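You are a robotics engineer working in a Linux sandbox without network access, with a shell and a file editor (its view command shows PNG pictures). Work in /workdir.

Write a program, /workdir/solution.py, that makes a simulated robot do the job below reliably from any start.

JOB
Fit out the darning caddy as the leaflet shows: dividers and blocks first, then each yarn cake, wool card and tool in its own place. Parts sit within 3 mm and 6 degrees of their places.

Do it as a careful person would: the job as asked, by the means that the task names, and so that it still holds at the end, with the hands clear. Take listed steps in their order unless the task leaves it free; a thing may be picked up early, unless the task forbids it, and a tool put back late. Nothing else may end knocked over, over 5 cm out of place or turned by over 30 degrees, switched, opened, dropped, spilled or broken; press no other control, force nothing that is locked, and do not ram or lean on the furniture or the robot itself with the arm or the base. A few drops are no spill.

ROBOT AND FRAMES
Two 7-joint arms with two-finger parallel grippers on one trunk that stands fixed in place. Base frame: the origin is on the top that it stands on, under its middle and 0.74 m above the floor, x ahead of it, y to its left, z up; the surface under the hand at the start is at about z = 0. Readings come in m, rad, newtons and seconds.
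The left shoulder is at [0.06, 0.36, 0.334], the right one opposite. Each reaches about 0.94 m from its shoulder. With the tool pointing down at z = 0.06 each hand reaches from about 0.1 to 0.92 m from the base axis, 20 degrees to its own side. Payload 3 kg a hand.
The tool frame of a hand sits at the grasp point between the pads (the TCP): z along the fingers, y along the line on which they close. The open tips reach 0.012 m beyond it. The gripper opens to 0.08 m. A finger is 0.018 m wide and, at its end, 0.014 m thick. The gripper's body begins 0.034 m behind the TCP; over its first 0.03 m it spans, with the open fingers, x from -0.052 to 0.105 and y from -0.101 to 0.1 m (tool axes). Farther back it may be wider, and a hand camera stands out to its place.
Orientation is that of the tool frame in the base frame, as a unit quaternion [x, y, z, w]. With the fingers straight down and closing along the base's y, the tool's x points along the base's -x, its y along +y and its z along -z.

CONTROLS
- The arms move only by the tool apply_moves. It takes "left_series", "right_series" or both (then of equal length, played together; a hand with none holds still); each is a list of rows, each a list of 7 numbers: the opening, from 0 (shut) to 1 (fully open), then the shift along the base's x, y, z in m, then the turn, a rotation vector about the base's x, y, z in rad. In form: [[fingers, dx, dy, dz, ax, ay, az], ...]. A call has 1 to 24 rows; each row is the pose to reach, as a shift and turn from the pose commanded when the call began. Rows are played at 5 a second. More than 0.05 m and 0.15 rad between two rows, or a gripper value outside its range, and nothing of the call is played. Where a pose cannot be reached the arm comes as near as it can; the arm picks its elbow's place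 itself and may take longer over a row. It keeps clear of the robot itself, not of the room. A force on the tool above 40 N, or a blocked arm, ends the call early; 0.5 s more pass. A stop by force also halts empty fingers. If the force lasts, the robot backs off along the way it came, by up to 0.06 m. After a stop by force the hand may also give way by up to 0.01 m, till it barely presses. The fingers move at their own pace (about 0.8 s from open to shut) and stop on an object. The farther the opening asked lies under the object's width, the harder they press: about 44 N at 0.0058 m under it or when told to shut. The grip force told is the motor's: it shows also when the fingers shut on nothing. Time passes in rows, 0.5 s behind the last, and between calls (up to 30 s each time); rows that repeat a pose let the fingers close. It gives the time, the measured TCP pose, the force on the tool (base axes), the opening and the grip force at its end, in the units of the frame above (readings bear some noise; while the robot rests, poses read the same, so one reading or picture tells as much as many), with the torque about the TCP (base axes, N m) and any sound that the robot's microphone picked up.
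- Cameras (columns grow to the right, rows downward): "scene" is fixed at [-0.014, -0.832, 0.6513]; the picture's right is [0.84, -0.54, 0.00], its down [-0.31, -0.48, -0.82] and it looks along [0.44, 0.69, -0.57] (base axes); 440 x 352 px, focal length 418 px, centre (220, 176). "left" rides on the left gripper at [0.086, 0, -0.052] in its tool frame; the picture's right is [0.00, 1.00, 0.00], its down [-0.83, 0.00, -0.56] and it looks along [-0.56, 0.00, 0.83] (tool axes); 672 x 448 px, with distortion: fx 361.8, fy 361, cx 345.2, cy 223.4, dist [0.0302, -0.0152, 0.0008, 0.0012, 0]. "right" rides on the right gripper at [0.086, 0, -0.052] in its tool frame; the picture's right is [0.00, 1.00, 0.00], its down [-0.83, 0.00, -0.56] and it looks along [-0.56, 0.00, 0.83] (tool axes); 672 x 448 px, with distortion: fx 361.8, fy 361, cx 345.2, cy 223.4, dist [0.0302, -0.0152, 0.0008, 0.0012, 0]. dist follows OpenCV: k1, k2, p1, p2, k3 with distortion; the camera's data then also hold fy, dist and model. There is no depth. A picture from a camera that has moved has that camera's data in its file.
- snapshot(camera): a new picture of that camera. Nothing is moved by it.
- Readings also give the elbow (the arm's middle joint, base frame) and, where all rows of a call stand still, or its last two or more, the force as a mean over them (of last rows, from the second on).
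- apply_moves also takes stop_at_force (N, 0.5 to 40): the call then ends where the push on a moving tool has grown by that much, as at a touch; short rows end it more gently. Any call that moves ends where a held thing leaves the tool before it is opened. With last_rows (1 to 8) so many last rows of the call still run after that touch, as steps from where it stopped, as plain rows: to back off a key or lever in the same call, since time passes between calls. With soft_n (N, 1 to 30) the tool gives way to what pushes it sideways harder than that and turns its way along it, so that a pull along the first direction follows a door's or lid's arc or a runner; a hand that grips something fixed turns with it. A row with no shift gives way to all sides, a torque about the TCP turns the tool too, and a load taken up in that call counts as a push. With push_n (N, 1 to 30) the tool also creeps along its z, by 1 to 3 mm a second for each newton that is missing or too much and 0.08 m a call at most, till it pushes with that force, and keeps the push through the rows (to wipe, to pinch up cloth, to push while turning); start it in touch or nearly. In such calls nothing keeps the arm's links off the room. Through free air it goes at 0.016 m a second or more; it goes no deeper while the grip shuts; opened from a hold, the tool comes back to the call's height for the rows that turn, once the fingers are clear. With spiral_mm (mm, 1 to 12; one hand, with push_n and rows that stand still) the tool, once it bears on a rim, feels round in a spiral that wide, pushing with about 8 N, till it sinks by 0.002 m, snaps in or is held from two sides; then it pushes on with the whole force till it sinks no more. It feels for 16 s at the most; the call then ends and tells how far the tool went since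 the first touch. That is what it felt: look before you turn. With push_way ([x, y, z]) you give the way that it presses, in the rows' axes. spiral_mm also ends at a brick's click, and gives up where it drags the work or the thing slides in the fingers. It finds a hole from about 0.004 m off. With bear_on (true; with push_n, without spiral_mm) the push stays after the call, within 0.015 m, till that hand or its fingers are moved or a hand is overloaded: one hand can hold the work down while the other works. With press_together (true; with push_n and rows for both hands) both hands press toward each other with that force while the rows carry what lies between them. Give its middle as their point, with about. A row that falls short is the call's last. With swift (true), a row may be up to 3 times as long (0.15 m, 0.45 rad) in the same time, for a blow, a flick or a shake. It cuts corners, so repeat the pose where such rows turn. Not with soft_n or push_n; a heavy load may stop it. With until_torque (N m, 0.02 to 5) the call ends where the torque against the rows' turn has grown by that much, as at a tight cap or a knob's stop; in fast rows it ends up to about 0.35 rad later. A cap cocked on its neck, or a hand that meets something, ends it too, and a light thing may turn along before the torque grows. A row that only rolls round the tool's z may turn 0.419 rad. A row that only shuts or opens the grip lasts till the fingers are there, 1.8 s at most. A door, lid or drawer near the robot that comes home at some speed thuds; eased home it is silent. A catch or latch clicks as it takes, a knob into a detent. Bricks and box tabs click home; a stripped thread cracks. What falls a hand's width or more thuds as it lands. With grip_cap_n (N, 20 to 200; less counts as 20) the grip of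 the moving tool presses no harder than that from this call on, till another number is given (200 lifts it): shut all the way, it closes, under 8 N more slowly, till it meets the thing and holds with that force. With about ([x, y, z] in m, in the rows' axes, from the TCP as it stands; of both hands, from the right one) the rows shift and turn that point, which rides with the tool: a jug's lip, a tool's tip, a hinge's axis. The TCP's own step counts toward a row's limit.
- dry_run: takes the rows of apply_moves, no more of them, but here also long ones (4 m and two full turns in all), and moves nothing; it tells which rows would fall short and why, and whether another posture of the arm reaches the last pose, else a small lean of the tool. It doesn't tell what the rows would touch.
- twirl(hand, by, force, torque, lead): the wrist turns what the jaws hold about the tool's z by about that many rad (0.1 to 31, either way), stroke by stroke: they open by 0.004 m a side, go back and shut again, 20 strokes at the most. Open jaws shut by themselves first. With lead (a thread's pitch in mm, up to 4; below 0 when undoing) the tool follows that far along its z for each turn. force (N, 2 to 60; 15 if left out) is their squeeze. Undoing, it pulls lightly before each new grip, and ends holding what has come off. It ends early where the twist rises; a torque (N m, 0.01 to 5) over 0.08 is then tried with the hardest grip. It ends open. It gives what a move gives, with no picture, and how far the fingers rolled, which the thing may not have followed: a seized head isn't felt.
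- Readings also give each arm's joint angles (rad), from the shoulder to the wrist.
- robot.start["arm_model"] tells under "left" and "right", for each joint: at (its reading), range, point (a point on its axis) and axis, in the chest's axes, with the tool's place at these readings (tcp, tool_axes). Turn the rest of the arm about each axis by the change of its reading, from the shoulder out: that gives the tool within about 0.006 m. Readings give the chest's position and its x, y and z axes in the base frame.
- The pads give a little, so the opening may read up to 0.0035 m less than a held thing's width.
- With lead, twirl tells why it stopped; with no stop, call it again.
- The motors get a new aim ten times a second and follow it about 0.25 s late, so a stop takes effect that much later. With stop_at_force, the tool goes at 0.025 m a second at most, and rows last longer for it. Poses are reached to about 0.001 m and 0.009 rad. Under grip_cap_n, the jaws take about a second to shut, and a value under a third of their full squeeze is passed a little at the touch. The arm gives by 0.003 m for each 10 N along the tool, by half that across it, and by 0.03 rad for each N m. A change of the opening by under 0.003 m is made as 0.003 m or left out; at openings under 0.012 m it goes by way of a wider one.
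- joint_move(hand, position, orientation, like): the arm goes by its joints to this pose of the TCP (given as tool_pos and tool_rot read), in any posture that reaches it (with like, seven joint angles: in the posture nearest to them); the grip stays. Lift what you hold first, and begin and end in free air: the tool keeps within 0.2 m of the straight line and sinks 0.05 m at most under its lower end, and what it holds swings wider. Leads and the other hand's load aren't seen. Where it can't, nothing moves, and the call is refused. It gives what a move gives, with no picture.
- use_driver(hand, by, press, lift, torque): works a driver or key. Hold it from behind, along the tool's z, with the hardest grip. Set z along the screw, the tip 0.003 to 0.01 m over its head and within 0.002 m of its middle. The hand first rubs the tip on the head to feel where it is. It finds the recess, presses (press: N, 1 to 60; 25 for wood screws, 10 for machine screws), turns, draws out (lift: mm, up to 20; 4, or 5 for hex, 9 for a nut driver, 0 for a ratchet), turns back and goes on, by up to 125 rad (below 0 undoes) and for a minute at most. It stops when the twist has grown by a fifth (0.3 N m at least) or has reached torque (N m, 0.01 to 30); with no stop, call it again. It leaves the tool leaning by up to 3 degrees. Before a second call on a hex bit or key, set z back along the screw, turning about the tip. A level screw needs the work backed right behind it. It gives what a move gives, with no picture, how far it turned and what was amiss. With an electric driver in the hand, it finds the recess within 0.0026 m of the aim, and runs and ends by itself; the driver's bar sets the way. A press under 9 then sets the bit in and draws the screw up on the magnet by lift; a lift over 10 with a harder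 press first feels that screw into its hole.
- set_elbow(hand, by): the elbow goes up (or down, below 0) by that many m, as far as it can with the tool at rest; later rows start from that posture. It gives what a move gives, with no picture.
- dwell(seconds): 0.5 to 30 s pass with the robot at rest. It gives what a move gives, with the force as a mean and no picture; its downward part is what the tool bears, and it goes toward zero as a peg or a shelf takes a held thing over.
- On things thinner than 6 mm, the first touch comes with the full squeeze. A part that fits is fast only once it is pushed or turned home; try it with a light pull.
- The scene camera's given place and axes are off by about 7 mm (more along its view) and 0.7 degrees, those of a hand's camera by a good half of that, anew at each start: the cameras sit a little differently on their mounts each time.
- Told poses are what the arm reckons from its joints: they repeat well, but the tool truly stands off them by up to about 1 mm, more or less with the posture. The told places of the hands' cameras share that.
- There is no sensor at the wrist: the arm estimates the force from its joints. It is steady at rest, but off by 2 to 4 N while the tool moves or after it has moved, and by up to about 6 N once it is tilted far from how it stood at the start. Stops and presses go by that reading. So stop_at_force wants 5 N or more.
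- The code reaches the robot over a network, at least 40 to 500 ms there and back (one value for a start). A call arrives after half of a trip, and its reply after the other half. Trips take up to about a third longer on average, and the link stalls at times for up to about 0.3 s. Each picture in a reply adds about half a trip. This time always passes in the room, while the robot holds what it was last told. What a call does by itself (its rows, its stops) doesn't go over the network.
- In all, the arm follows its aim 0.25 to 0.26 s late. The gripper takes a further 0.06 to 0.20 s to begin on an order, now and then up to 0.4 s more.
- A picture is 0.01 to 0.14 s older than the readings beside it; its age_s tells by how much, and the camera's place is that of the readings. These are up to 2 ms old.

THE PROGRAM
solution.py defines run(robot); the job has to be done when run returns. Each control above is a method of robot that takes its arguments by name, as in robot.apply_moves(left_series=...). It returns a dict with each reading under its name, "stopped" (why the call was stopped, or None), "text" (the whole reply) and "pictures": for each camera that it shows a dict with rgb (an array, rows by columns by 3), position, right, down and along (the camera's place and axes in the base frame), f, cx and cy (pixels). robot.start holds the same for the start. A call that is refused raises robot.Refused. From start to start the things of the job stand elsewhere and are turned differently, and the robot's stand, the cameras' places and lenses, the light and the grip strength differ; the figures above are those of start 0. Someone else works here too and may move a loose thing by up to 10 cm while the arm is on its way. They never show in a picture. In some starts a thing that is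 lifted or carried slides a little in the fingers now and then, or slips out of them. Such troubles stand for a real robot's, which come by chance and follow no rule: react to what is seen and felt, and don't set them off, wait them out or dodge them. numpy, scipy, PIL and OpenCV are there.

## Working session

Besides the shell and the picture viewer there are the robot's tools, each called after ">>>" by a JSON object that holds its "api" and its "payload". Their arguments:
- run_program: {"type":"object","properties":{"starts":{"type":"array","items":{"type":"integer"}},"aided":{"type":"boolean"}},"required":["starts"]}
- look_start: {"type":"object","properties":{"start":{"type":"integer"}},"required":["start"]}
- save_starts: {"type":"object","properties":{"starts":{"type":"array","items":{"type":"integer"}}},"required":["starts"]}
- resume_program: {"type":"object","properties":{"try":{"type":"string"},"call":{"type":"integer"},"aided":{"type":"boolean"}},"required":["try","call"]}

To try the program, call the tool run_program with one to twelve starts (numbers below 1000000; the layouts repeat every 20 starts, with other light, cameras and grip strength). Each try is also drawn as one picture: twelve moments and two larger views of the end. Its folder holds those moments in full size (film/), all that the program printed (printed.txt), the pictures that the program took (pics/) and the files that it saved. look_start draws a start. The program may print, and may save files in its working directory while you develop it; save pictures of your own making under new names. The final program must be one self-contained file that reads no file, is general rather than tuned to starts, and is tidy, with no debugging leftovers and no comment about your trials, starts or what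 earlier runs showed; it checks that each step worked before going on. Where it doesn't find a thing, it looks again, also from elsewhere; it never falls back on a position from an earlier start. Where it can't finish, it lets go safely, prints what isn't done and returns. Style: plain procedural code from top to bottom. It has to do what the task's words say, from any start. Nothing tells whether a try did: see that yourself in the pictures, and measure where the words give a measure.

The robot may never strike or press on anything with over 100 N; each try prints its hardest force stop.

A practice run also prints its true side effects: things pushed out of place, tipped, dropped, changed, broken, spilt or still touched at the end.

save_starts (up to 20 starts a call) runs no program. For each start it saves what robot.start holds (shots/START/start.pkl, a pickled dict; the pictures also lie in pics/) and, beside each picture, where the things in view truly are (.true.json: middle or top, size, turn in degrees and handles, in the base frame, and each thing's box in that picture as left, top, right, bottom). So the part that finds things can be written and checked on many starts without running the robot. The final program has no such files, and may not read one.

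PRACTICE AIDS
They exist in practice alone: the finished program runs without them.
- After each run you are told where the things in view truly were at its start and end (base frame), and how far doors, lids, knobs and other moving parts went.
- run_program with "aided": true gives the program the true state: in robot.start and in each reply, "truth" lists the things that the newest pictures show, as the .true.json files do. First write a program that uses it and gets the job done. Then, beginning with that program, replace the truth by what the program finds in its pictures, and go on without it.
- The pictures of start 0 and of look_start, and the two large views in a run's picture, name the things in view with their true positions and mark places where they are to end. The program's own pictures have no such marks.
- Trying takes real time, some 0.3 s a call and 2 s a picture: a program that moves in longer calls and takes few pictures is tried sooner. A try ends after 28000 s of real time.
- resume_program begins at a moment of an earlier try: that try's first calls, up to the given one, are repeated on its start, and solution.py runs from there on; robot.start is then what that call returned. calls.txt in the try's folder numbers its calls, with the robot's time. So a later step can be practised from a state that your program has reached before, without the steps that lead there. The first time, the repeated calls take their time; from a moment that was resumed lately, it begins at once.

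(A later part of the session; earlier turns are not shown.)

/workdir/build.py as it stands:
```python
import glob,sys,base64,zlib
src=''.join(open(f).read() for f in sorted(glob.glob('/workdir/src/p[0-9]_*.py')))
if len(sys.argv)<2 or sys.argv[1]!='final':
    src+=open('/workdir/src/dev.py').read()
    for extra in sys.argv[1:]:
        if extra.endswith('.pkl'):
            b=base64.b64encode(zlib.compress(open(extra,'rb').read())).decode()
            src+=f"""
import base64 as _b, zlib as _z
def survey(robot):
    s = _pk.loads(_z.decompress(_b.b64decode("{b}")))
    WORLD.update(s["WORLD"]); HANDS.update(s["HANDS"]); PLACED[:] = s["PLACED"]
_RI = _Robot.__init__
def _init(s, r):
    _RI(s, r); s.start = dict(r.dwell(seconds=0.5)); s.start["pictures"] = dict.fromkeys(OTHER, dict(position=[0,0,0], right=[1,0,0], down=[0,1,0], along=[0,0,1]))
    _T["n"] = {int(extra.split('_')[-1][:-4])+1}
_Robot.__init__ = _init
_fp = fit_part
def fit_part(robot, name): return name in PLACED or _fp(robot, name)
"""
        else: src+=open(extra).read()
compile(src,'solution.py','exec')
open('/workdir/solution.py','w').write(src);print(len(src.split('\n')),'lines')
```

```bash
cd /workdir && sed -n 1,300p src/p5_job.py
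```

```text
# ---------------------------------------------------------------- choosing a grip

# The ways to take each kind: the width in the fingers, the spot on the part (x, z), the axis that they close
# along, and the cost.
GRIPS = {"long divider": [(4, 0, 42, "y", 0), (40, 0, 47, "x", 1)],
         "short divider": [(4, 0, 41, "y", 0), (4, 17, 32, "y", 0), (4, -17, 32, "y", 0), (25, 0, 47, "x", 1)],
         "block": [(54, 0, 44, "y", 0), (58, 0, 44, "x", 0)],
         "cake": [(49, 0, 44.5, "y", 0), (49, 0, 48.5, "y", 3)], "mushroom": [(19, 0, 66, "y", 0)],
         "card": [(3, 0, 64, "y", 0)], "tool": [(12, 0, 57, "y", 0)], "needle case": [(16, 0, 65, "y", 0)]}
# The same for parts that lie, but in place of the cost how far under the spot the finger tips may go.
LYING_GRIPS = {
    "long divider": [(40, 0, 43, "x", -0.5), *[(30, x, 15, "z", -0.5) for x in (-70, -45, 45, 70)]],
    "short divider": [(25, 0, 42, "x", -0.5), *[(30, x, 15, "z", -0.5) for x in (-50, -26, 26, 50)]],
    "card": [(44, 0, 54, "x", 0.8), (44, 0, 12, "x", 0.8), (62, 0, 31, "z", 0.8), (3, 0, 60, "y", 6)],
    "block": [(54, 0, 28, "y", -4), (58, 0, 28, "x", -3), (54, 0, 14, "y", 6), (58, 0, 14, "x", 6)],
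    "cake": [(49, 0, 30, "y", 22), (49, 0, 40, "y", 22)],
    "mushroom": [(19, 0, 62, "y", 12), (19, 0, 72, "y", 12), (50, 0, 8, "y", 22)],
    "tool": [(12, 0, 54, "y", 3.5)], "needle case": [(16, 0, 62, "y", 5.5)]}
CLOSING = {"x": (0, 0, 90), "y": (0, 0, 0), "z": (90, 0, 0)}
DROPS = (0, 4, 8, 12, 14)      # how far over its place a part may be let go once it is in
NEARLY_UPRIGHT = pose((0, 0, 4), (0, -15, 0))


def steadied(name):
    """The pose for which a grip is chosen: upright if the part nearly is, a round one with its y level."""
    frame = WORLD[name]
    if tilt_of(name) < 6 or carrier_of(name):
        pivot = (10 if carrier_of(name) else 2 * shape_of(name)["half"][2] - 5) * UP
        return pose(carry(frame, pivot) - pivot) @ spun(bearing(frame[:3, 0]))
    if KIND[name] in ROUND:
        return frame @ spun(bearing(frame[2, :2]))
    return frame


def spin_between(frame, other):
    """The turn about its own z that brings a pose nearest to another."""
    relative = inverse(frame) @ other
    return np.degrees(np.arctan2(relative[1, 0] - relative[0, 1], relative[0, 0] + relative[1, 1]))


def off_floor(tool, depth):
    """A tool pose, drawn up till its finger tips are clear of the floor and at most so deep under where it was."""
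    upward = unit(UP - tool[2, 1] * tool[:3, 1])
    tips = carry(tool, lattice((-9, 9), (-25, 25), [12]))
    needs = [0, *((tool[:3, 3] - tips) @ upward - depth), *((floor_under(tips) + 2.5 - tips[:, 2]) / upward[2])]
    return pose(max(needs) * upward) @ tool


def grips_of(name, start):
    """Tool poses in the frame of a part, each with the width that the fingers meet and its cost."""
    kind, grips = "block" if "block" in name else KIND[name], []
    if not is_lying(start):
        turns = np.arange(0, 360, 7.5 if kind in ROUND else 180)
        for (width, x, z, axis, cost), turn, pitch in itertools.product(GRIPS[kind], turns, range(-40, 41, 10)):
            grip = pose((x, 0, z), CLOSING[axis]) @ tool_pose((0, 0, 0), turn, pitch)
            grips.append((grip, width, cost + abs(pitch) / 20))
    if start[2, 2] < 0.9:
        for (width, x, z, axis, depth), turn, pitch in itertools.product(LYING_GRIPS[kind], (0, 180), range(0, 360, 5)):
            tool = start @ pose((x, 0, z), CLOSING[axis]) @ tool_pose((0, 0, 0), turn, pitch)
            if tool[2, 2] < -0.5:
                grips.append((inverse(start) @ off_floor(tool, depth), width, 1.3 + tool[2, 2]))
                if kind in FLAT and tool[2, 3] > BOARD_TOP + 10:
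                    grips.append((inverse(start) @ off_floor(tool, depth + 5), width, 1 + tool[2, 2]))
    return [option for option in grips if (start @ option[0])[2, 2] < -0.5]


def place_of(name):
    """A part's pose as the leaflet has it. A short divider goes a little way along with the long one's notch."""
    holder, place = SEAT[name]
    if KIND[name] == "short divider" and "long divider" in PLACED:
        slack = carry(inverse(WORLD["caddy"]) @ WORLD["long divider"], (place[1, 3], 0, 0)) - place[:3, 3]
        place = pose(np.clip(slack, -0.6, 0.6) * (0.5, 0.5, 0)) @ place
    return WORLD[holder] @ place


def seat_of(name, frame=None):
    """A part's place, in that turn about its axis which looks the same and is nearest to its pose."""
    seat = place_of(name)
    spin = spin_between(seat, WORLD[name] if frame is None else frame)
    if KIND[name] in ROUND:
        return seat @ spun(spin)
    return seat @ spun(180 * (abs(spin) > 90 and KIND[name] != "drilled block"))


def spins_of(name):
    kind = KIND[name]
    return np.arange(0, 360, 7.5) if kind in ROUND else [0] if kind == "drilled block" else [0, 180]


def room_at(name, points):
    return distances(points + 10 * UP, [solid for other in WORLD if other not in (name, "board")
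                                        for solid in solids_of(other)])


def free_spots(name):
    """Points on the open board for a part, well apart from each other, the best first."""
    points = carry(WORLD["board"], lattice(range(-90, 136, 15), range(-390, 391, 15), [0])) * (1, 1, 0)
    points, spots = points + BOARD_TOP * UP, []
    room = room_at(name, points)
    for index in np.argsort(length(points - middle_of(name)) - 6 * np.minimum(room, 120)):
        if room[index] > 50 and all(length(points[index] - other) > 65 for other in [middle_of(name), *spots]):
            spots.append(points[index])
    return spots[:12]


def finger_room(tool, width, spares, cloud):
    """The cost of having open fingers round a part there, and the opening that suits."""
    for cost, spare in enumerate(spares):
        opening = float(np.clip(width + spare, 12.5, FULL_OPENING))
        gap = hand_gap(tool, opening, cloud, 8)
        if gap > 1.2:
            return 0.5 * cost + (8 - gap) / 8, opening
    return np.inf, None


def effort(side, tool, cloud):
    """The cost of bringing a hand to a pose; endless if the arm cannot, or if its wrist has no room."""
    load = strain(side, tool)
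    if load > 1.1 or not wrist_is_clear(side, tool, cloud):
        return np.inf
    crossing = max(0, -OUTWARD[side] * tool[1, 3]) / 250
    cramp = max(0, 160 - wrist_of(side, tool)[0]) / 20
    return max(1.5 * load, 9 * load - 4.5) + crossing + cramp + abs(polar(side, tool)[3]) / 400


def alike(first, second):
    change = inverse(first) @ second
    return length(turn_of(change)) < 12 and length(change[:3, 3]) < 50


def takings(side, name, start, grips):
    """The ways in which a hand can take a part in a pose."""
    cloud = world_cloud([name])
    own = carry(start, shape_of(name)["cloud"])
    for grip, width, grip_cost in grips:
        cost = effort(side, start @ grip, cloud)
        if cost < np.inf and hand_gap(start @ grip, width + 7, own) > 0.3:
            room_cost, opening = finger_room(start @ grip, width, (24, 14, 7, 3)[:3 + (KIND[name] == "cake")], cloud)
            misses = sum((miss["name"], miss["side"]) == (name, side) and alike(miss["grip"], grip) for miss in MISSES)
            if room_cost < np.inf:
                yield {"name": name, "side": side, "start": start, "grip": grip, "width": width, "opening": opening,
                       "cost": cost + room_cost + grip_cost + misses}


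def ending(side, tool, width, drops, cloud):
    """What it costs a hand to let go in a pose, how far above it that has to be, and the opening."""
    load = effort(side, tool, cloud)
    for drop in drops if load < np.inf else []:
        cost, release = finger_room(raised(tool, drop), width, (14, 8, 4), cloud)
        if cost < np.inf:
            return load + cost + drop / 4, drop, release
    return np.inf, None, None


def plans_for(name, goals, final):
    """All ways to take a part and let it go at one of the goals (pose and cost), the best first."""
    cloud, start = world_cloud([name]), steadied(name)
    options = [taking for side in HANDS for taking in takings(side, name, start, grips_of(name, start))]
    plans, endings = [], {}
    for taking, (goal, goal_cost) in itertools.product(options, goals):
        tool = goal @ taking["grip"]
        key = (taking["side"], *np.round(tool.ravel(), 2))
        if key not in endings:
            endings[key] = ending(taking["side"], tool, taking["width"], DROPS if final else (0,), cloud)
        cost, drop, release = endings[key]
        plans.append({**taking, "cost": taking["cost"] + cost + goal_cost, "goal": goal, "drop": drop,
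                      "release": release, "final": final, "caddy": WORLD["caddy"]})
    return sorted((plan for plan in plans if plan["cost"] < np.inf), key=lambda plan: plan["cost"])


def seated_goals(name):
    keeps_turn = KIND[name] in IN_STANDS and "divider" not in name
    return [(seat_of(name) @ spun(spin), keeps_turn * (spin != 0)) for spin in spins_of(name)]


def standing_goals(name, spots):
    """A round part that lies may be let go a little short of upright: it rights itself."""
    stances = [(np.eye(4), 0), (NEARLY_UPRIGHT, 1)][:1 + (KIND[name] in ROUND and is_lying(WORLD[name]))]
    return [(pose(spot) @ spun(spin) @ stance, 0.05 * rank + cost)
            for stance, cost in stances for rank, spot in enumerate(spots) for spin in range(0, 360, 30)]


def lying_goals(name):
    """Poses on the open board from which a hand can seat a slim part, or stand up any other."""
    cloud, spots, goals = world_cloud([name]), free_spots(name), []
    ends = seated_goals(name) if KIND[name] in SLIM else standing_goals(name, spots[:2])
    on_edge = "block" in name or KIND[name] == "card" and abs(WORLD[name][2, 0]) > 0.7
    rests = resting(name, fallen_tilts(name)[:1 + on_edge], [0], [0])
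    for lying in [rest @ spun(spin) for rest in rests for spin in (0, 180)[KIND[name] in ROUND:]]:
        grips = [option for spot in spots[:1] for option in grips_of(name, pose(spot) @ lying)]
        useful = {side: [(grip, width, cost) for grip, width, cost in grips
                         if any(ending(side, end @ grip, width, (0, 8), cloud)[0] < 6 for end, _ in ends)]
                  for side in HANDS}
        for spot, yaw in itertools.product(spots, range(0, 360, 30)):
            goal = pose(spot) @ spun(yaw) @ lying
            costs = [taking["cost"] for side in HANDS for taking in takings(side, name, goal, useful[side])]
            if costs and part_gap(name, raised(goal, 10)) > 9:
                goals.append((goal, min(costs) + 3 / len(costs)))
    return sorted(goals, key=lambda goal: goal[1])[:60]


def rounds_of_plans(name):
    """First the plans that seat a part, then those that stand it up on the board, then those that lay it handier.

    Only the parts that hardly stand alone go straight from lying to their places.
    """
    if KIND[name] in IN_STANDS or not is_lying(WORLD[name]):
        yield plans_for(name, seated_goals(name), True)
    if KIND[name] not in SLIM:
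        yield plans_for(name, standing_goals(name, free_spots(name)), False)
    if tilt_of(name) > 25:
        yield plans_for(name, lying_goals(name), False)


def without_flaw(robot, plans):
    """Ask the robot about the first plan; if it falls short, leave out all plans with the same flaw."""
    side, take, leave = plans[0]["side"], *(plans[0][end] @ plans[0]["grip"] for end in ("start", "goal"))
    stops = [HANDS[side]["aim"], raised(take, 110), take, raised(take, 110), raised(leave, 110), leave]
    way = [from_polar(side, row) for first, last in zip(stops, stops[1:])
           for row in np.linspace(polar(side, first), polar(side, last), 5)[1:]]
    make_way(robot, side, way)
    for end, tool, count in (("start", take, 12), ("goal", leave, 20)):
        if not reachable(robot, side, way[:count]):
            return [plan for plan in plans if plan["side"] != side or not alike(plan[end] @ plan["grip"], tool)]
    return plans


def choose_plan(robot, name):
    """The best plan that the robot itself finds within its reach, if need be with its arms unwound."""
    for options in filter(None, rounds_of_plans(name)):
        for unwind in (any(is_wound(side) for side in HANDS), True):
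            if unwind:
                park_both(robot)
            plans = options
            while plans:
                plan, plans = plans[0], without_flaw(robot, plans)
                if plans and plans[0] is plan:
                    return plan
    raise RuntimeError(f"neither hand can take the {name} as it lies")


# ---------------------------------------------------------------- taking a part

def still_there(view, name):
    """Measure a loose part, and its stand, afresh in a close view; tells whether it is where it was thought to be."""
    known, stand, kind = dict(WORLD), carrier_of(name), KIND[name]
    if not stand or polish([view], stand, (3, 3, 1.2, 0.1, 0.1, 1.5)) > 1.5 * SURE:
        frames, play = [WORLD[name]], (2, 2, 1, 2, 2, 4) if tilt_of(name) > 3 else (2, 2, 0.2, 0.2, 0.2, 3)
        if stand and kind in FLAT:
            frames += [steadied(name) @ turned(np.eye(4), (lean, 0, 0), 5 * UP) for lean in (-4, 0, 4)]
            play = (0.7, 1.5, 0.2, 2.5, 0.2, 0.3)
        elif stand:
            play = (1, 1, 0.2, 1, 1, 3)
        least = SURE if kind == "card" else 0.55 * CERTAIN[kind]
        if best_of([view], name, frames, play) > least and length(WORLD[name][:3, 3] - known[name][:3, 3]) < 10:
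            return True
    WORLD.update(known)
    return False


def approach(robot, name, plan):
    """Look at a part from just above it; gives the hand's pose for taking it, or None if there is no room."""
    side, planned = plan["side"], plan["start"] @ plan["grip"]
    HANDS[side]["fingers"] = max(plan["opening"], 30)
    travel(robot, side, raised(planned, 50))
    set_fingers(robot, side, plan["opening"])
    view = take_view(robot, side)
    if not still_there(view, name):
        raise RuntimeError(f"the {name} is not where it was")
    follow_changes([view], [other for other in SEAT if KIND[other] not in IN_STANDS])
    moved = steadied(name) @ spun(spin_between(steadied(name), plan["start"]) * (KIND[name] in ROUND)) @ plan["grip"]
    target = pose(moved[:3, 3], turn_of(moved @ inverse(planned)) * UP) @ pose(-planned[:3, 3]) @ planned
    return target if hand_gap(target, plan["opening"], world_cloud([name])) > 0.3 else None


def take(robot, name, plan, target):
    side, hand = plan["side"], HANDS[plan["side"]]
    glide(robot, side, raised(target, 30), 10)
    if not glide(robot, side, target, 4, stop_at_force=9):
        raise RuntimeError(f"the fingers met something on their way to the {name}")
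    if KIND[name] in IN_STANDS and is_lying(WORLD[name]):
        glide(robot, side, raised(target, -4.5), 0.7, stop_at_force=5)
    set_fingers(robot, side, 0, grip_cap_n=30)
    if not plan["width"] - 3.5 < hand["opening"] < plan["width"] + 4 or hand["opening"] < 1:
        raise RuntimeError(f"the fingers did not close on the {name}")
    hand.update(holds=name, width=plan["width"], grasp=inverse(plan["grip"]), plan=plan)
    WORLD[name] = hand["tool"] @ hand["grasp"]
    glide(robot, side, raised(hand["aim"], 30), 5)


# ---------------------------------------------------------------- putting a part in its place

IN_HAND_PLAY = (2.5, 0.8, 2.5, 1, 3, 0.5)
SLIDING_PLAYS = (IN_HAND_PLAY, (3, 0.8, 7, 2, 4, 0.5), (7, 0.8, 7, 1, 5, 0.5), (4, 0.8, 5, 2, 12, 0.5))
SWINGING_PLAY = (6, 0.8, 6, 1, 7, 0.5)
TRACKING_PLAY = (0.8, 0.4, 0.8, 0.6, 1.5, 0.3)
SEATED_PLAY = (1.5, 1.5, 1.5, 2.5, 2.5, 0.7)
# How well the foot of each kind is lined up before it goes down.
```

```bash
cd /workdir && sed -n 301,600p src/p5_job.py
```

```text
FINE = {"long divider": 0.6, "short divider": 0.6, "slotted block": 0.8, "drilled block": 0.8, "cake": 0.8,
        "mushroom": 0.8, "card": 0.6, "tool": 0.45, "needle case": 0.45}
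# How far a part may seem to sit aside, too high and askew. Only cakes and the mushroom have room to stand off;
# all else is right once it is down in its place.
LEEWAY = {**dict.fromkeys(FINE, (4.5, 2.8, 8)), **dict.fromkeys(SLIM, (6, 4.5, 10)),
          "cake": (2.1, 2.8, 5), "mushroom": (2.1, 2.8, 5)}


def foot_offsets(name):
    """For the corners of a part's foot: how far they are from their places, in the axes of the place."""
    half = shape_of(name)["half"] * (0.3 if KIND[name] in ROUND else 1)
    corners = lattice((-half[0], half[0]), (-half[1], half[1]), [0])
    return carry(inverse(seat_of(name)) @ WORLD[name], corners) - corners


def doubt(views, name):
    """How unsure the foot of a part would remain after fitting it to these views."""
    knowledge = np.eye(6) / 9
    for view in views:
        seen = seen_edges(view, name)
        if seen:
            levers = leverage(seen, WORLD[name]) * seen["weight"][:, None]
            knowledge += levers.T @ levers / 6
    return np.sqrt(np.diag(inverse(knowledge))[:5] @ (1, 1, 0.3, 0.3, 0.3))


def post_watcher(robot, view, name):
    """Bring the free hand to where its camera best adds to the view of the hand that holds a part."""
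    holder, side = HANDS[view["side"]], OTHER[view["side"]]
    hand, cloud = HANDS[side], world_cloud()
    point = (WORLD[name][:3, 3] + seat_of(name)[:3, 3]) / 2 + 5 * UP
    hands = hand_solids(holder["tool"], holder["opening"], 1.5)
    options = []
    for tool in [hand["aim"], *viewpoints(side, point, 290, (-25, -10)), *viewpoints(side, point, 350, (-25,))]:
        if strain(side, tool) < 0.6 and arms_gap(side, tool) > 35 and is_free(side, tool, cloud):
            planned = {**view, "side": side, "told": tool @ hand["mount"], "error": np.eye(4),
                       "hands": hands + hand_solids(tool, FULL_OPENING, 1.5, "fingers")}
            cost = doubt([view, planned], name) + 0.1 * doubt([planned], "caddy") + 0.03 * effort(side, tool, cloud)
            options.append((cost * (0.92 if tool is hand["aim"] else 1), tool))
    for _, tool in sorted(options, key=lambda option: option[0])[:10]:
        if tool is hand["aim"] and hand["fingers"] == FULL_OPENING:
            return
        hand["fingers"] = FULL_OPENING
        way = route(side, tool)
        if min(arms_gap(side, step) for step in way) > 20 and reachable(robot, side, way):
            play(robot, side, way)
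            return rest(robot)


def settle(views, name, plays, swings=()):
    """Fit a part within the first of the plays; within another one, or swung round, if that suits much better."""
    frame, results = WORLD[name], []
    for play, swing in [*itertools.product(plays, [0]), *itertools.product([SWINGING_PLAY], swings)]:
        if swing and max(score for score, _ in results) > 0.75 * CERTAIN[KIND[name]]:
            break
        WORLD[name] = frame
        nudge(name, frame_of(name), (0, 0, 0, 0, swing, 0))
        score = [refine(views, name, play) for _ in range(1 + bool(swing))][-1]
        results.append((score - 0.08 * bool(results), WORLD[name]))
    WORLD[name] = max(results, key=lambda result: result[0])[1]


def measure(robot, side, name, *plays):
    """Fit a part and the things that take it to new views of both hands; gives the part's support."""
    views = [take_view(robot, side), take_view(robot, OTHER[side])]
    if in_view(views[1:], "caddy"):
        known = dict(WORLD)
        polish(views[1:], "caddy", (2, 2, 1, 0.1, 0.1, 0.3))
        blame_view(views[1], "caddy", known)
    settle(views, name, plays, (-40, -20, 20, 40))
    plays = {"caddy": (1.5, 1.5, 0.8, 0.15, 0.15, 0.7), name: plays[0]}
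    if SEAT[name][0] != "caddy":
        plays[SEAT[name][0]] = (0.5, 0.5, 0.2, 0.2, 0.2, 0.7)
    elif KIND[name] == "short divider":
        plays["long divider"] = (0.3, 0.3, 0.2, 0.5, 0.5, 0.2)
    fit(views, plays, exact=(side,))
    if HANDS[side]["holds"]:
        HANDS[side]["grasp"] = inverse(HANDS[side]["tool"]) @ WORLD[name]
    return support(views, name)


def rim_height(name):
    """How far above its place a part comes to the narrow part of its way in."""
    seat = seat_of(name)
    narrow = max(1.6, part_gap(name, raised(seat, 8)) + 0.6)
    return next(height for height in range(60, 7, -1) if part_gap(name, raised(seat, height)) < narrow) - 1


def line_up(robot, side, name, height):
    """Hold a part right over its place, at a height."""
    for _ in range(4):
        shift_hand(robot, side, raised(seat_of(name), height) @ inverse(WORLD[name]))
        if measure(robot, side, name, TRACKING_PLAY, *SLIDING_PLAYS[:2]) < 0.4 * SURE:
            raise RuntimeError(f"the {name} is not to be seen in the fingers")
        offsets = foot_offsets(name)
        if np.abs(offsets[:, :2]).max() < FINE[KIND[name]] and np.ptp(offsets[:, 2]) < 1.5:
            return


def wiggle(robot, side, name, size):
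    """Feel round in growing circles, with the push that the hand has."""
    aim, foot = HANDS[side]["aim"], WORLD[name][:3, 3]
    twist = 0 if KIND[name] in ROUND else np.degrees(0.7 * size / shape_of(name)["half"][0])
    play(robot, side, [pose(size * share * heading(67 * step))
                       @ turned(aim, twist * share * np.sin(0.45 * step) * UP, foot)
                       for step, share in enumerate([*np.linspace(0.4, 1, 19), 0.5, 0, 0])])


def lower(robot, side, name, height, step, **options):
    glide(robot, side, raised(HANDS[side]["aim"], height - foot_offsets(name)[:, 2].mean()), step, **options)


def enter(robot, side, name, rim):
    """Lower a part that is lined up past the rim of its place; tells whether it was seen to go in."""
    lower(robot, side, name, rim - 3, 0.8)
    for size in (0, 1.0, 1.6):
        if size:
            wiggle(robot, side, name, size)
        rest(robot, 0.5)
        measure(robot, side, name, TRACKING_PLAY, IN_HAND_PLAY)
        if foot_offsets(name)[:, 2].max() < rim - 1.2:
            return True
    return False


def sink(robot, side, name, height):
    """Lower a part that has gone in to a height over its place; tells whether it got there."""
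    for size in (0, 1.0, 1.6):
        if size:
            glide(robot, side, raised(HANDS[side]["aim"], -2), 1)
            wiggle(robot, side, name, size)
            rest(robot, 0.5)
            measure(robot, side, name, TRACKING_PLAY, IN_HAND_PLAY)
        lower(robot, side, name, height, 2, stop_at_force=8)
        if foot_offsets(name)[:, 2].mean() < height + 4.5:
            return True
    return False


def insert(robot, name, plan):
    side, hand = plan["side"], HANDS[plan["side"]]
    goal, rim = seat_of(name, WORLD["caddy"] @ inverse(plan["caddy"]) @ plan["goal"]), rim_height(name)
    view = look_from(robot, side, raised(goal, rim + 65) @ inverse(hand["grasp"]))
    if track([view], "caddy", (2, 2, 0.3, 0.05, 0.05, 1)) < 1.8 * SURE or length((goal - place_of(name))[:3, 3]) > 8:
        raise RuntimeError("the caddy is not where it was")
    glide(robot, side, raised(seat_of(name), rim + 22) @ inverse(hand["grasp"]), 10)
    post_watcher(robot, take_view(robot, side), name)
    for _ in range(3):
        if measure(robot, side, name, *SLIDING_PLAYS) < 0.5 * SURE:
            raise RuntimeError(f"the {name} is not to be seen in the fingers")
        tool, cloud = seat_of(name) @ inverse(hand["grasp"]), world_cloud([name])
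        cramped = hand_gap(raised(tool, plan["drop"] + 3), hand["width"], cloud) < 0.6
        if cramped or not alike(tool, plan["goal"] @ plan["grip"]):
            cost, plan["drop"], plan["release"] = ending(side, tool, hand["width"], DROPS, cloud)
            if cost == np.inf:
                put_back(robot, name)
                raise RuntimeError(f"the hand has no room to put the {name} in as it holds it")
        glide(robot, side, raised(tool, rim + 10), 3)
        line_up(robot, side, name, rim + 3)
        if enter(robot, side, name, rim) and sink(robot, side, name, plan["drop"]):
            return
        lower(robot, side, name, rim + 12, 3)
        rest(robot)
    raise RuntimeError(f"the {name} does not go into its place")


def set_down(robot, name, goal):
    """Lower a held part onto a pose till it touches. The hand makes up for a slip only if it has room for that."""
    side = holder_of(name)
    hand, tool = HANDS[side], goal @ HANDS[side]["plan"]["grip"]
    travel(robot, side, raised(tool, 50))
    rest(robot)
    settle([take_view(robot, side)], name, SLIDING_PLAYS)
    hand["grasp"] = inverse(hand["tool"]) @ WORLD[name]
    if ending(side, goal @ inverse(hand["grasp"]), hand["width"], (0, 4), world_cloud([name]))[0] < np.inf:
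        tool = goal @ inverse(hand["grasp"])
    glide(robot, side, raised(tool, 35), 4)
    glide(robot, side, raised(tool, -4), 1.5, stop_at_force=6)


def let_go(robot, side, opening):
    hand = HANDS[side]
    hand["holds"] = None
    set_fingers(robot, side, opening)
    glide(robot, side, raised(hand["aim"], 25), 5)
    glide(robot, side, raised(hand["aim"], 30), 15)
    rest(robot)


def tick_off(name):
    """Count a part as done if it has been found sitting as it should."""
    error, middle = inverse(seat_of(name)) @ WORLD[name], shape_of(name)["middle"]
    offset = carry(error, middle) - middle
    if np.all(np.less((length(offset[:2]), offset[2], length(turn_of(error))), LEEWAY[KIND[name]])):
        WORLD[name] = place_of(name) if KIND[name] in SLIM else WORLD[name] @ inverse(seat_of(name)) @ place_of(name)
        PLACED.append(name)


def check_place(robot, side, name):
    """Look at a part that has been let go in its place."""
    WORLD[name] = place_of(name)
    if measure(robot, side, name, SEATED_PLAY, (2, 2, 7, 4, 4, 2)) < 0.6 * SURE:
        raise RuntimeError(f"the {name} is not to be seen in its place")
    tick_off(name)


# ---------------------------------------------------------------- the job

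def move_part(robot, name):
    """Take a part, unless it is held already, and bring it to its place or stand it up on the board."""
    if not holder_of(name):
        MISSES.append(choose_plan(robot, name))
        target = approach(robot, name, MISSES[-1])
        if target is None:
            return
        take(robot, name, MISSES[-1], target)
    plan = HANDS[holder_of(name)]["plan"]
    if plan["final"]:
        insert(robot, name, plan)
    else:
        set_down(robot, name, plan["goal"])
    let_go(robot, plan["side"], plan["release"])
    if plan["final"]:
        check_place(robot, plan["side"], name)
    elif not confirm(robot, name):
        raise RuntimeError(f"the {name} is not to be seen where it was put down")


def back_off(robot):
    """Lift both hands clear of whatever they are near; empty fingers that are shut open a little first."""
    for side, hand in HANDS.items():
        if not hand["holds"] and hand["fingers"] == 0:
            set_fingers(robot, side, max(hand["opening"] + 6, 12.5))
        if hand["aim"][2, 3] < 170:
            glide(robot, side, raised(hand["aim"], 55), 6)


def put_back(robot, name):
    """Return a held part to where it was taken from."""
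    plan = HANDS[holder_of(name)]["plan"]
    set_down(robot, name, plan["start"])
    let_go(robot, plan["side"], plan["opening"])


def empty_hands(robot):
    back_off(robot)
    for hand in HANDS.values():
        if hand["holds"]:
            put_back(robot, hand["holds"])


def fit_part(robot, name):
    """Work on one part until it has been seen in its place; tells whether that came about."""
    trouble = name not in WORLD
    for attempt in range(10):
        try:
            if trouble:
                back_off(robot)
                if holder_of(name) and attempt % 3 == 0:
                    put_back(robot, name)
                if not look_again(robot, name):
                    raise RuntimeError(f"the {name} is not to be found")
                if not holder_of(name):
                    tick_off(name)
            trouble = False
            if name not in PLACED:
                move_part(robot, name)
        except (RuntimeError, robot.Refused) as error:
            print(f"Trouble with the {name}: {error}.")
            trouble = True
        if name in PLACED:
            return True
    empty_hands(robot)
    return False


def fit_all(robot):
    """Dividers and blocks go in one by one; any later part that cannot be fitted gets another turn at the end."""
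    if all(fit_part(robot, step[0]) for step in FITTINGS):
        for name, *_ in CONTENTS * 2:
            if name not in PLACED:
                fit_part(robot, name)


def run(robot):
    for state in (WORLD, PLACED, MISSES):
        state.clear()
    HANDS.update({side: {"holds": None, "fix": np.eye(4), "gains": np.ones(3)} for side in OTHER})
    note(robot.start)
    for side, hand in HANDS.items():
        hand.update(aim=hand["tool"], fingers=FULL_OPENING,
                    mount=inverse(hand["tool"]) @ told_camera(robot.start["pictures"][side]))
    try:
        survey(robot)
        fit_all(robot)
        park_both(robot)
    except (RuntimeError, robot.Refused) as error:
        print(f"Stopped: {error}.")
    missing = [name for name in SEAT if name not in PLACED]
    print(f"Not done: {', '.join(missing)}." if missing else "All parts are in their places.")
```

```bash
cd /workdir && python3 build.py && python3 tr.py 035_start142 | cut -c1-260 | tail -30
```

```text
2119 lines
== 035_start142
57 long divider | R c1.8 53/2.6 33/0.8 32/0.7 33/0.6 33/0.3 27/0.3 0/0.4
108 left short divider | R c2.2 119 248s NOTE drop at row 2 of 18 [286.0, 259.0, 147.0] 
   !122 the left short divider was dropped for a test.
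   <caddy True [302.6 -30.3 8.5 yaw -0.0 tilt 0.0] 0.74> <left short divider True [288.7 259.1 13.2 yaw 89.6 tilt 5.1] 0.82> <left short divider True [289.1 258.8 12.1 yaw 89.5 tilt 5.2] 0.94> 166 345s NOTE confirm left short divider True [291.0, 259.0, 37.0] 
205 right short divider | R c1.8 214 439s NOTE drop at row 13 of 25 [314.0, 73.0, 132.0] 
   !217 the right short divider was dropped for a test.
   <caddy True [302.6 -30.4 8.6 yaw -0.0 tilt 0.1] 0.73> <right short divider True [252.6 260.6 13.2 yaw 89.4 tilt 0.7] 0.52> <right short divider True [296.5 116.3 10.8 yaw 146.0 tilt 89.9] 0.84> <right short divider True [297.1 116.0 11.1 yaw 146.1 tilt 90.0
   !380 neither hand can take the right short divider as it lies.
   <right short divider True [253.2 259.6 13.0 yaw 89.4 tilt 0.7] 0.50> <right short divider True [240.8 -420.6 9.2 yaw 0.3 tilt 0.2] 0.90> <right short divider True [241.0 -420.0 9.0 yaw -0.0 tilt 0.0] 0.96> 418 863s NOTE confirm right short divider True [241
   !451 neither hand can take the right short divider as it lies.
   <right short divider True [252.8 258.0 13.0 yaw 89.5 tilt 0.7] 0.52> <right short divider True [240.8 -420.8 9.1 yaw 0.3 tilt 0.1] 0.91> <right short divider True [240.7 -419.8 9.0 yaw -0.0 tilt 0.0] 0.95> 489 982s NOTE confirm right short divider True [241
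   !522 neither hand can take the right short divider as it lies.
   <right short divider True [253.1 260.3 13.2 yaw 89.3 tilt 0.8] 0.54> <right short divider True [240.8 -420.2 9.1 yaw 0.3 tilt 0.0] 0.88> <right short divider True [240.6 -420.0 9.0 yaw -0.0 tilt 0.0] 0.96> 560 1102s NOTE confirm right short divider True [24
   !593 neither hand can take the right short divider as it lies.
   593 1130s END cpu 299 MB 282
```

>>> {"api": "run_program", "payload": {"starts": [160,161,162,163,164,165,166,167]}}

```text
start 160: the program ran to its end; ended at 1233 s after 725 calls; force stops 0; side effects: none; picture: runs/036_start160/film.png
truly, at the start (base frame, m): long divider middle [0.378, 0.21, 0.039], turned -90.0 degrees; short divider middle [0.34, 0.21, 0.038], turned -90.0 degrees; short divider middle [0.302, 0.21, 0.038], turned -90.0 degrees; yarn cake middle [0.524, 0.213, 0.033], turned 123.0 degrees; yarn cake middle [0.533, 0.333, 0.033], turned 70.0 degrees; yarn cake middle [0.509, 0.042, 0.033], turned -94.0 degrees; slotted block middle [0.5, -0.03, 0.031], turned -90.0 degrees; drilled block middle [0.505, -0.155, 0.031], turned -134.0 degrees; small darning mushroom middle [0.372, -0.526, 0.051], turned 39.0 degrees; darning wool card middle [0.473, -0.401, 0.044], turned -90.0 degrees; darning wool card middle [0.473, -0.269, 0.044], turned -90.0 degrees; darning wool card middle [0.473, -0.335, 0.044], turned -90.0 degrees; short loom pick middle [0.345, -0.386, 0.058], turned -90.0 degrees; short crochet hook middle [0.345, -0.254, 0.058], turned -90.0 degrees; latch hook middle [0.345, -0.342, 0.058], turned -90.0 degrees; needle case middle [0.345, -0.298, 0.05], turned -90.0 degrees
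truly, at the end (base frame, m): long divider middle [0.355, -0.083, 0.043], turned -90.0 degrees; short divider middle [0.356, -0.112, 0.042], turned 0.0 degrees; short divider middle [0.356, -0.053, 0.042], turned -180.0 degrees; yarn cake middle [0.387, -0.023, 0.041], turned 40.0 degrees; yarn cake middle [0.387, -0.083, 0.041], turned -58.0 degrees; yarn cake middle [0.387, -0.143, 0.041], turned -34.0 degrees; slotted block middle [0.323, -0.023, 0.039], turned -90.0 degrees; drilled block middle [0.324, -0.143, 0.039], turned -90.0 degrees; small darning mushroom middle [0.324, -0.083, 0.059], turned -163.0 degrees; darning wool card middle [0.303, -0.023, 0.072], turned -90.0 degrees; darning wool card middle [0.325, -0.022, 0.072], turned -90.0 degrees; darning wool card middle [0.341, -0.023, 0.072], turned -90.0 degrees; short loom pick middle [0.338, -0.156, 0.08], turned -90.0 degrees; short crochet hook middle [0.31, -0.129, 0.08], turned -90.0 degrees; latch hook middle [0.31, -0.155, 0.08], turned -90.0 degrees; needle case middle [0.338, -0.129, 0.072], turned -90.0 degrees
All parts are in their places.

start 161: the program ran to its end; ended at 1347 s after 720 calls; force stops 0; side effects: none; picture: runs/036_start161/film.png
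truly, at the start (base frame, m): long divider middle [0.328, 0.26, 0.039], turned -90.0 degrees; short divider middle [0.29, 0.26, 0.038], turned -90.0 degrees; short divider middle [0.252, 0.26, 0.038], turned -90.0 degrees; yarn cake middle [0.433, 0.214, 0.033], turned 90.0 degrees; yarn cake middle [0.38, 0.375, 0.033], turned -131.0 degrees; yarn cake middle [0.425, 0.15, 0.033], turned -90.0 degrees; slotted block middle [0.445, 0.063, 0.031], turned 41.0 degrees; drilled block middle [0.454, -0.123, 0.031], turned -171.0 degrees; small darning mushroom middle [0.393, -0.427, 0.051], turned 132.0 degrees; darning wool card middle [0.423, -0.351, 0.044], turned -90.0 degrees; darning wool card middle [0.423, -0.219, 0.044], turned -90.0 degrees; darning wool card middle [0.423, -0.285, 0.044], turned -90.0 degrees; short loom pick middle [0.295, -0.336, 0.058], turned -90.0 degrees; short crochet hook middle [0.295, -0.204, 0.058], turned -90.0 degrees; latch hook middle [0.295, -0.292, 0.058], turned -90.0 degrees; needle case middle [0.295, -0.248, 0.05], turned -90.0 degrees
truly, at the end (base frame, m): long divider middle [0.305, -0.03, 0.043], turned -90.0 degrees; short divider middle [0.305, -0.001, 0.042], turned 180.0 degrees; short divider middle [0.305, -0.06, 0.042], turned 180.0 degrees; yarn cake middle [0.337, 0.03, 0.041], turned 15.0 degrees; yarn cake middle [0.337, -0.03, 0.041], turned 56.0 degrees; yarn cake middle [0.337, -0.089, 0.041], turned -53.0 degrees; slotted block middle [0.273, 0.03, 0.039], turned 89.0 degrees; drilled block middle [0.273, -0.091, 0.039], turned -90.0 degrees; small darning mushroom middle [0.273, -0.029, 0.059], turned -57.0 degrees; darning wool card middle [0.253, 0.03, 0.072], turned -91.0 degrees; darning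 wool card middle [0.273, 0.03, 0.072], turned -91.0 degrees; darning wool card middle [0.291, 0.03, 0.072], turned -91.0 degrees; short loom pick middle [0.287, -0.104, 0.08], turned -90.0 degrees; short crochet hook middle [0.259, -0.078, 0.08], turned -90.0 degrees; latch hook middle [0.259, -0.104, 0.08], turned -90.0 degrees; needle case middle [0.287, -0.078, 0.072], turned -90.0 degrees
All parts are in their places.

start 162: the program ran to its end; ended at 1371 s after 712 calls; force stops 0; side effects: none; picture: runs/036_start162/film.png
truly, at the start (base frame, m): long divider middle [0.328, 0.26, 0.039], turned -90.0 degrees; short divider middle [0.29, 0.26, 0.038], turned -90.0 degrees; short divider middle [0.252, 0.26, 0.038], turned -90.0 degrees; yarn cake middle [0.484, 0.305, 0.033], turned 158.0 degrees; yarn cake middle [0.49, 0.381, 0.033], turned -18.0 degrees; yarn cake middle [0.41, 0.143, 0.033], turned -112.0 degrees; slotted block middle [0.422, 0.056, 0.031], turned -83.0 degrees; drilled block middle [0.452, -0.127, 0.031], turned -144.0 degrees; small darning mushroom middle [0.382, -0.438, 0.051], turned 100.0 degrees; darning wool card middle [0.423, -0.351, 0.044], turned -90.0 degrees; darning wool card middle [0.423, -0.219, 0.044], turned -90.0 degrees; darning wool card middle [0.423, -0.285, 0.044], turned -90.0 degrees; short loom pick middle [0.295, -0.336, 0.058], turned -90.0 degrees; short crochet hook middle [0.295, -0.204, 0.058], turned -90.0 degrees; latch hook middle [0.295, -0.292, 0.058], turned -90.0 degrees; needle case middle [0.295, -0.248, 0.05], turned -90.0 degrees
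truly, at the end (base frame, m): long divider middle [0.305, -0.031, 0.043], turned -90.0 degrees; short divider middle [0.304, -0.06, 0.042], turned 0.0 degrees; short divider middle [0.305, 0.0, 0.042], turned -180.0 degrees; yarn cake middle [0.337, 0.03, 0.041], turned 68.0 degrees; yarn cake middle [0.337, -0.03, 0.041], turned -145.0 degrees; yarn cake middle [0.336, -0.09, 0.041], turned -75.0 degrees; slotted block middle [0.273, 0.03, 0.039], turned -90.0 degrees; drilled block middle [0.273, -0.091, 0.039], turned -90.0 degrees; small darning mushroom middle [0.273, -0.03, 0.059], turned -118.0 degrees; darning wool card middle [0.255, 0.029, 0.072], turned -90.0 degrees; darning wool card middle [0.273, 0.029, 0.072], turned -90.0 degrees; darning wool card middle [0.293, 0.03, 0.072], turned -90.0 degrees; short loom pick middle [0.286, -0.104, 0.08], turned -90.0 degrees; short crochet hook middle [0.259, -0.078, 0.08], turned -90.0 degrees; latch hook middle [0.258, -0.104, 0.08], turned -90.0 degrees; needle case middle [0.286, -0.078, 0.072], turned -90.0 degrees
All parts are in their places.

start 163: the program ran to its end; ended at 1165 s after 489 calls; force stops 0; side effects: none; picture: runs/036_start163/film.png
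truly, at the start (base frame, m): long divider middle [0.378, 0.36, 0.039], turned -90.0 degrees; short divider middle [0.34, 0.36, 0.038], turned -90.0 degrees; short divider middle [0.302, 0.36, 0.038], turned -90.0 degrees; yarn cake middle [0.555, 0.321, 0.033], turned 91.0 degrees; yarn cake middle [0.551, 0.444, 0.033], turned 167.0 degrees; yarn cake middle [0.473, 0.22, 0.033], turned 91.0 degrees; slotted block middle [0.511, 0.102, 0.031], turned 164.0 degrees; drilled block middle [0.489, 0.012, 0.031], turned 21.0 degrees; small darning mushroom middle [0.642, -0.204, 0.017], turned 68.0 degrees; darning wool card middle [0.473, -0.251, 0.044], turned -90.0 degrees; darning wool card middle [0.473, -0.119, 0.044], turned -90.0 degrees; darning wool card middle [0.473, -0.185, 0.044], turned -90.0 degrees; short loom pick middle [0.345, -0.236, 0.058], turned -90.0 degrees; short crochet hook middle [0.345, -0.104, 0.058], turned -90.0 degrees; latch hook middle [0.345, -0.192, 0.058], turned -90.0 degrees; needle case middle [0.345, -0.148, 0.05], turned -90.0 degrees
truly, at the end (base frame, m): long divider middle [0.355, 0.07, 0.043], turned -90.0 degrees; short divider middle [0.355, 0.1, 0.042], turned -180.0 degrees; short divider middle [0.355, 0.04, 0.042], turned 0.0 degrees; yarn cake middle [0.387, 0.13, 0.041], turned -6.0 degrees; yarn cake middle [0.387, 0.069, 0.041], turned -170.0 degrees; yarn cake middle [0.387, 0.01, 0.041], turned 120.0 degrees; slotted block middle [0.323, 0.129, 0.039], turned -90.0 degrees; drilled block middle [0.323, 0.009, 0.039], turned -90.0 degrees; small darning mushroom middle [0.699, -0.298, 0.017], turned -161.0 degrees; darning wool card middle [0.473, -0.251, 0.044], turned -90.0 degrees; darning wool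 card middle [0.473, -0.119, 0.044], turned -90.0 degrees; darning wool card middle [0.473, -0.185, 0.044], turned -90.0 degrees; short loom pick middle [0.345, -0.236, 0.058], turned -90.0 degrees; short crochet hook middle [0.345, -0.104, 0.058], turned -90.0 degrees; latch hook middle [0.345, -0.192, 0.058], turned -90.0 degrees; needle case middle [0.345, -0.148, 0.05], turned -90.0 degrees
Trouble with the mushroom: the mushroom is not where it was.
Trouble with the mushroom: neither hand can take the mushroom as it lies.
Trouble with the mushroom: neither hand can take the mushroom as it lies.
ble with the {name}: {error}.")
    ~~~~~^^^^^^^^^^^^^^^^^^^^^^^^^^^^^^^^^^^^^^
  File "solution.py", line 2094, in print
    if _T[key] >= _T.get("limit", 4): raise KeyError("too many troubles")
                                      ^^^^^^^^^^^^^^^^^^^^^^^^^^^^^^^^^^^
KeyError: 'too many troubles'

start 164: the program ran to its end; ended at 1306 s after 745 calls; force stops 0; side effects: none; picture: runs/036_start164/film.png
truly, at the start (base frame, m): long divider middle [0.378, 0.31, 0.039], turned -90.0 degrees; short divider middle [0.34, 0.31, 0.038], turned -90.0 degrees; short divider middle [0.302, 0.31, 0.038], turned -90.0 degrees; yarn cake middle [0.509, 0.271, 0.033], turned -16.0 degrees; yarn cake middle [0.418, 0.454, 0.033], turned -9.0 degrees; yarn cake middle [0.492, -0.087, 0.033], turned -153.0 degrees; slotted block middle [0.5, 0.07, 0.031], turned -90.0 degrees; drilled block middle [0.471, -0.008, 0.031], turned -179.0 degrees; small darning mushroom middle [0.345, -0.412, 0.051], turned 167.0 degrees; darning wool card middle [0.473, -0.301, 0.044], turned -90.0 degrees; darning wool card middle [0.473, -0.169, 0.044], turned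 -90.0 degrees; darning wool card middle [0.473, -0.235, 0.044], turned -90.0 degrees; short loom pick middle [0.345, -0.286, 0.058], turned -90.0 degrees; short crochet hook middle [0.345, -0.154, 0.058], turned -90.0 degrees; latch hook middle [0.345, -0.242, 0.058], turned -90.0 degrees; needle case middle [0.345, -0.198, 0.05], turned -90.0 degrees
truly, at the end (base frame, m): long divider middle [0.355, 0.02, 0.043], turned -90.0 degrees; short divider middle [0.355, -0.01, 0.042], turned 0.0 degrees; short divider middle [0.355, 0.05, 0.042], turned -180.0 degrees; yarn cake middle [0.387, 0.079, 0.041], turned -99.0 degrees; yarn cake middle [0.387, 0.02, 0.041], turned -122.0 degrees; yarn cake middle [0.387, -0.04, 0.041], turned -86.0 degrees; slotted block middle [0.323, 0.08, 0.039], turned -90.0 degrees; drilled block middle [0.323, -0.04, 0.039], turned -91.0 degrees; small darning mushroom middle [0.323, 0.02, 0.059], turned -21.0 degrees; darning wool card middle [0.305, 0.079, 0.072], turned -90.0 degrees; darning wool card middle [0.322, 0.079, 0.072], turned -90.0 degrees; darning wool card middle [0.341, 0.08, 0.072], turned -90.0 degrees; short loom pick middle [0.337, -0.054, 0.08], turned -90.0 degrees; short crochet hook middle [0.309, -0.027, 0.08], turned -91.0 degrees; latch hook middle [0.309, -0.053, 0.08], turned -91.0 degrees; needle case middle [0.337, -0.028, 0.072], turned -90.0 degrees
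Trouble with the blue card: row 1 steps farther than a row can; nothing moved.
All parts are in their places.

start 165: the program ran to its end; ended at 1630 s after 740 calls; force stops 0; side effects: none; picture: runs/036_start165/film.png
truly, at the start (base frame, m): long divider middle [0.328, 0.26, 0.039], turned -90.0 degrees; short divider middle [0.29, 0.26, 0.038], turned -90.0 degrees; short divider middle [0.252, 0.26, 0.038], turned -90.0 degrees; yarn cake middle [0.501, 0.347, 0.033], turned 156.0 degrees; yarn cake middle [0.401, 0.398, 0.033], turned -17.0 degrees; yarn cake middle [0.423, 0.054, 0.033], turned 108.0 degrees; slotted block middle [0.455, -0.04, 0.031], turned 86.0 degrees; drilled block middle [0.472, -0.135, 0.031], turned 0.0 degrees; small darning mushroom middle [0.337, -0.506, 0.044], turned 40.0 degrees; darning wool card middle [0.424, -0.351, 0.044], turned -90.0 degrees; darning wool card middle [0.424, -0.219, 0.044], turned -90.0 degrees; darning wool card middle [0.424, -0.285, 0.044], turned -90.0 degrees; short loom pick middle [0.295, -0.336, 0.058], turned -90.0 degrees; short crochet hook middle [0.295, -0.204, 0.058], turned -90.0 degrees; latch hook middle [0.295, -0.292, 0.058], turned -90.0 degrees; needle case middle [0.295, -0.248, 0.05], turned -90.0 degrees
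truly, at the end (base frame, m): long divider middle [0.305, -0.03, 0.043], turned -90.0 degrees; short divider middle [0.304, 0.0, 0.042], turned -180.0 degrees; short divider middle [0.305, -0.06, 0.042], turned 0.0 degrees; yarn cake middle [0.335, 0.031, 0.041], turned 76.0 degrees; yarn cake middle [0.336, -0.03, 0.041], turned -137.0 degrees; yarn cake middle [0.336, -0.09, 0.041], turned -155.0 degrees; slotted block middle [0.273, 0.03, 0.039], turned 91.0 degrees; drilled block middle [0.272, -0.091, 0.039], turned -90.0 degrees; small darning mushroom middle [0.274, -0.03, 0.059], turned -157.0 degrees; darning wool card middle [0.254, 0.03, 0.072], turned -90.0 degrees; darning wool card middle [0.274, 0.031, 0.072], turned -89.0 degrees; darning wool card middle [0.294, 0.03, 0.072], turned -89.0 degrees; short loom pick middle [0.287, -0.103, 0.08], turned -90.0 degrees; short crochet hook middle [0.258, -0.078, 0.08], turned -91.0 degrees; latch hook middle [0.259, -0.104, 0.08], turned -90.0 degrees; needle case middle [0.286, -0.078, 0.072], turned -90.0 degrees
All parts are in their places.

start 166: the program ran to its end; ended at 1363 s after 851 calls; force stops 0; side effects: dc cross1 is still touched; picture: runs/036_start166/film.png
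truly, at the start (base frame, m): long divider middle [0.328, 0.26, 0.039], turned -90.0 degrees; short divider middle [0.29, 0.26, 0.038], turned -90.0 degrees; yarn cake middle [0.511, 0.341, 0.033], turned -88.0 degrees; yarn cake middle [0.502, 0.262, 0.033], turned 103.0 degrees; yarn cake middle [0.37, 0.119, 0.033], turned 118.0 degrees; slotted block middle [0.454, 0.074, 0.031], turned 146.0 degrees; drilled block middle [0.45, -0.08, 0.031], turned -90.0 degrees; small darning mushroom middle [0.297, -0.543, 0.042], turned -27.0 degrees; darning wool card middle [0.423, -0.351, 0.044], turned -90.0 degrees; darning wool card middle [0.423, -0.219, 0.044], turned -90.0 degrees; darning wool card middle [0.423, -0.285, 0.044], turned -90.0 degrees; short loom pick middle [0.295, -0.336, 0.058], turned -90.0 degrees; short crochet hook middle [0.295, -0.204, 0.058], turned -90.0 degrees; latch hook middle [0.295, -0.292, 0.058], turned -90.0 degrees; needle case middle [0.295, -0.248, 0.05], turned -90.0 degrees; card stand middle [0.425, -0.285, 0.021], turned -90.0 degrees
truly, at the end (base frame, m): long divider middle [0.298, -0.034, 0.043], turned -87.0 degrees; short divider middle [0.284, 0.26, 0.038], turned -91.0 degrees; short divider middle [0.291, -0.004, 0.082], turned 3.0 degrees; yarn cake middle [0.502, 0.262, 0.033], turned 103.0 degrees; yarn cake middle [0.37, 0.119, 0.033], turned 118.0 degrees; slotted block middle [0.454, 0.074, 0.031], turned 146.0 degrees; drilled block middle [0.45, -0.08, 0.031], turned -90.0 degrees; small darning mushroom middle [0.297, -0.543, 0.042], turned -27.0 degrees; darning wool card middle [0.423, -0.351, 0.044], turned -90.0 degrees; darning wool card middle [0.423, -0.219, 0.044], turned -90.0 degrees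; darning wool card middle [0.423, -0.285, 0.044], turned -90.0 degrees; short loom pick middle [0.295, -0.336, 0.058], turned -90.0 degrees; short crochet hook middle [0.295, -0.204, 0.058], turned -90.0 degrees; latch hook middle [0.295, -0.292, 0.058], turned -90.0 degrees; needle case middle [0.295, -0.248, 0.05], turned -90.0 degrees; darning caddy middle [0.298, -0.033, 0.028], turned -87.0 degrees
Trouble with the long divider: the long divider does not go into its place.
Trouble with the long divider: the long divider does not go into its place.
Trouble with the left short divider: the left short divider does not go into its place.
Trouble with the left short divider: the left short divider does not go into its place.
Trouble with the left short divider: the left short divider does not go into its place.
ble with the {name}: {error}.")
    ~~~~~^^^^^^^^^^^^^^^^^^^^^^^^^^^^^^^^^^^^^^
  File "solution.py", line 2094, in print
    if _T[key] >= _T.get("limit", 4): raise KeyError("too many troubles")
                                      ^^^^^^^^^^^^^^^^^^^^^^^^^^^^^^^^^^^
KeyError: 'too many troubles'

start 167: the program ran to its end; ended at 2012 s after 957 calls; force stops 0; side effects: none; picture: runs/036_start167/film.png
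truly, at the start (base frame, m): long divider middle [0.328, 0.26, 0.039], turned -90.0 degrees; short divider middle [0.29, 0.26, 0.038], turned -90.0 degrees; short divider middle [0.252, 0.26, 0.038], turned -90.0 degrees; yarn cake middle [0.497, 0.379, 0.033], turned -63.0 degrees; yarn cake middle [0.455, 0.295, 0.033], turned 159.0 degrees; yarn cake middle [0.453, 0.161, 0.033], turned -121.0 degrees; slotted block middle [0.471, 0.084, 0.031], turned -83.0 degrees; drilled block middle [0.433, -0.065, 0.031], turned 89.0 degrees; small darning mushroom middle [0.504, -0.388, 0.051], turned -19.0 degrees; darning wool card middle [0.423, -0.351, 0.044], turned -90.0 degrees; darning wool card middle [0.423, -0.219, 0.044], turned -90.0 degrees; darning wool card middle [0.423, -0.285, 0.044], turned -90.0 degrees; short loom pick middle [0.295, -0.336, 0.058], turned -90.0 degrees; short crochet hook middle [0.295, -0.204, 0.058], turned -90.0 degrees; latch hook middle [0.295, -0.292, 0.058], turned -90.0 degrees; needle case middle [0.295, -0.248, 0.05], turned -90.0 degrees
truly, at the end (base frame, m): long divider middle [0.305, -0.03, 0.043], turned -90.0 degrees; short divider middle [0.304, 0.0, 0.042], turned -180.0 degrees; short divider middle [0.305, -0.06, 0.042], turned 0.0 degrees; yarn cake middle [0.337, 0.029, 0.041], turned -168.0 degrees; yarn cake middle [0.336, -0.029, 0.041], turned 46.0 degrees; yarn cake middle [0.337, -0.09, 0.041], turned -92.0 degrees; slotted block middle [0.273, 0.03, 0.039], turned -91.0 degrees; drilled block middle [0.272, -0.091, 0.039], turned -90.0 degrees; small darning mushroom middle [0.274, -0.031, 0.059], turned 124.0 degrees; darning wool card middle [0.253, 0.031, 0.072], turned -91.0 degrees; darning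 wool card middle [0.271, 0.029, 0.072], turned -91.0 degrees; darning wool card middle [0.292, 0.029, 0.072], turned -90.0 degrees; short loom pick middle [0.286, -0.104, 0.08], turned -90.0 degrees; short crochet hook middle [0.258, -0.078, 0.08], turned -82.0 degrees; latch hook middle [0.258, -0.104, 0.08], turned -90.0 degrees; needle case middle [0.286, -0.078, 0.072], turned -90.0 degrees
Trouble with the drilled block: the drilled block slipped out of the fingers.
Trouble with the drilled block: the drilled block slipped out of the fingers.
Trouble with the crochet hook: the crochet hook slipped out of the fingers.
All parts are in their places.
```

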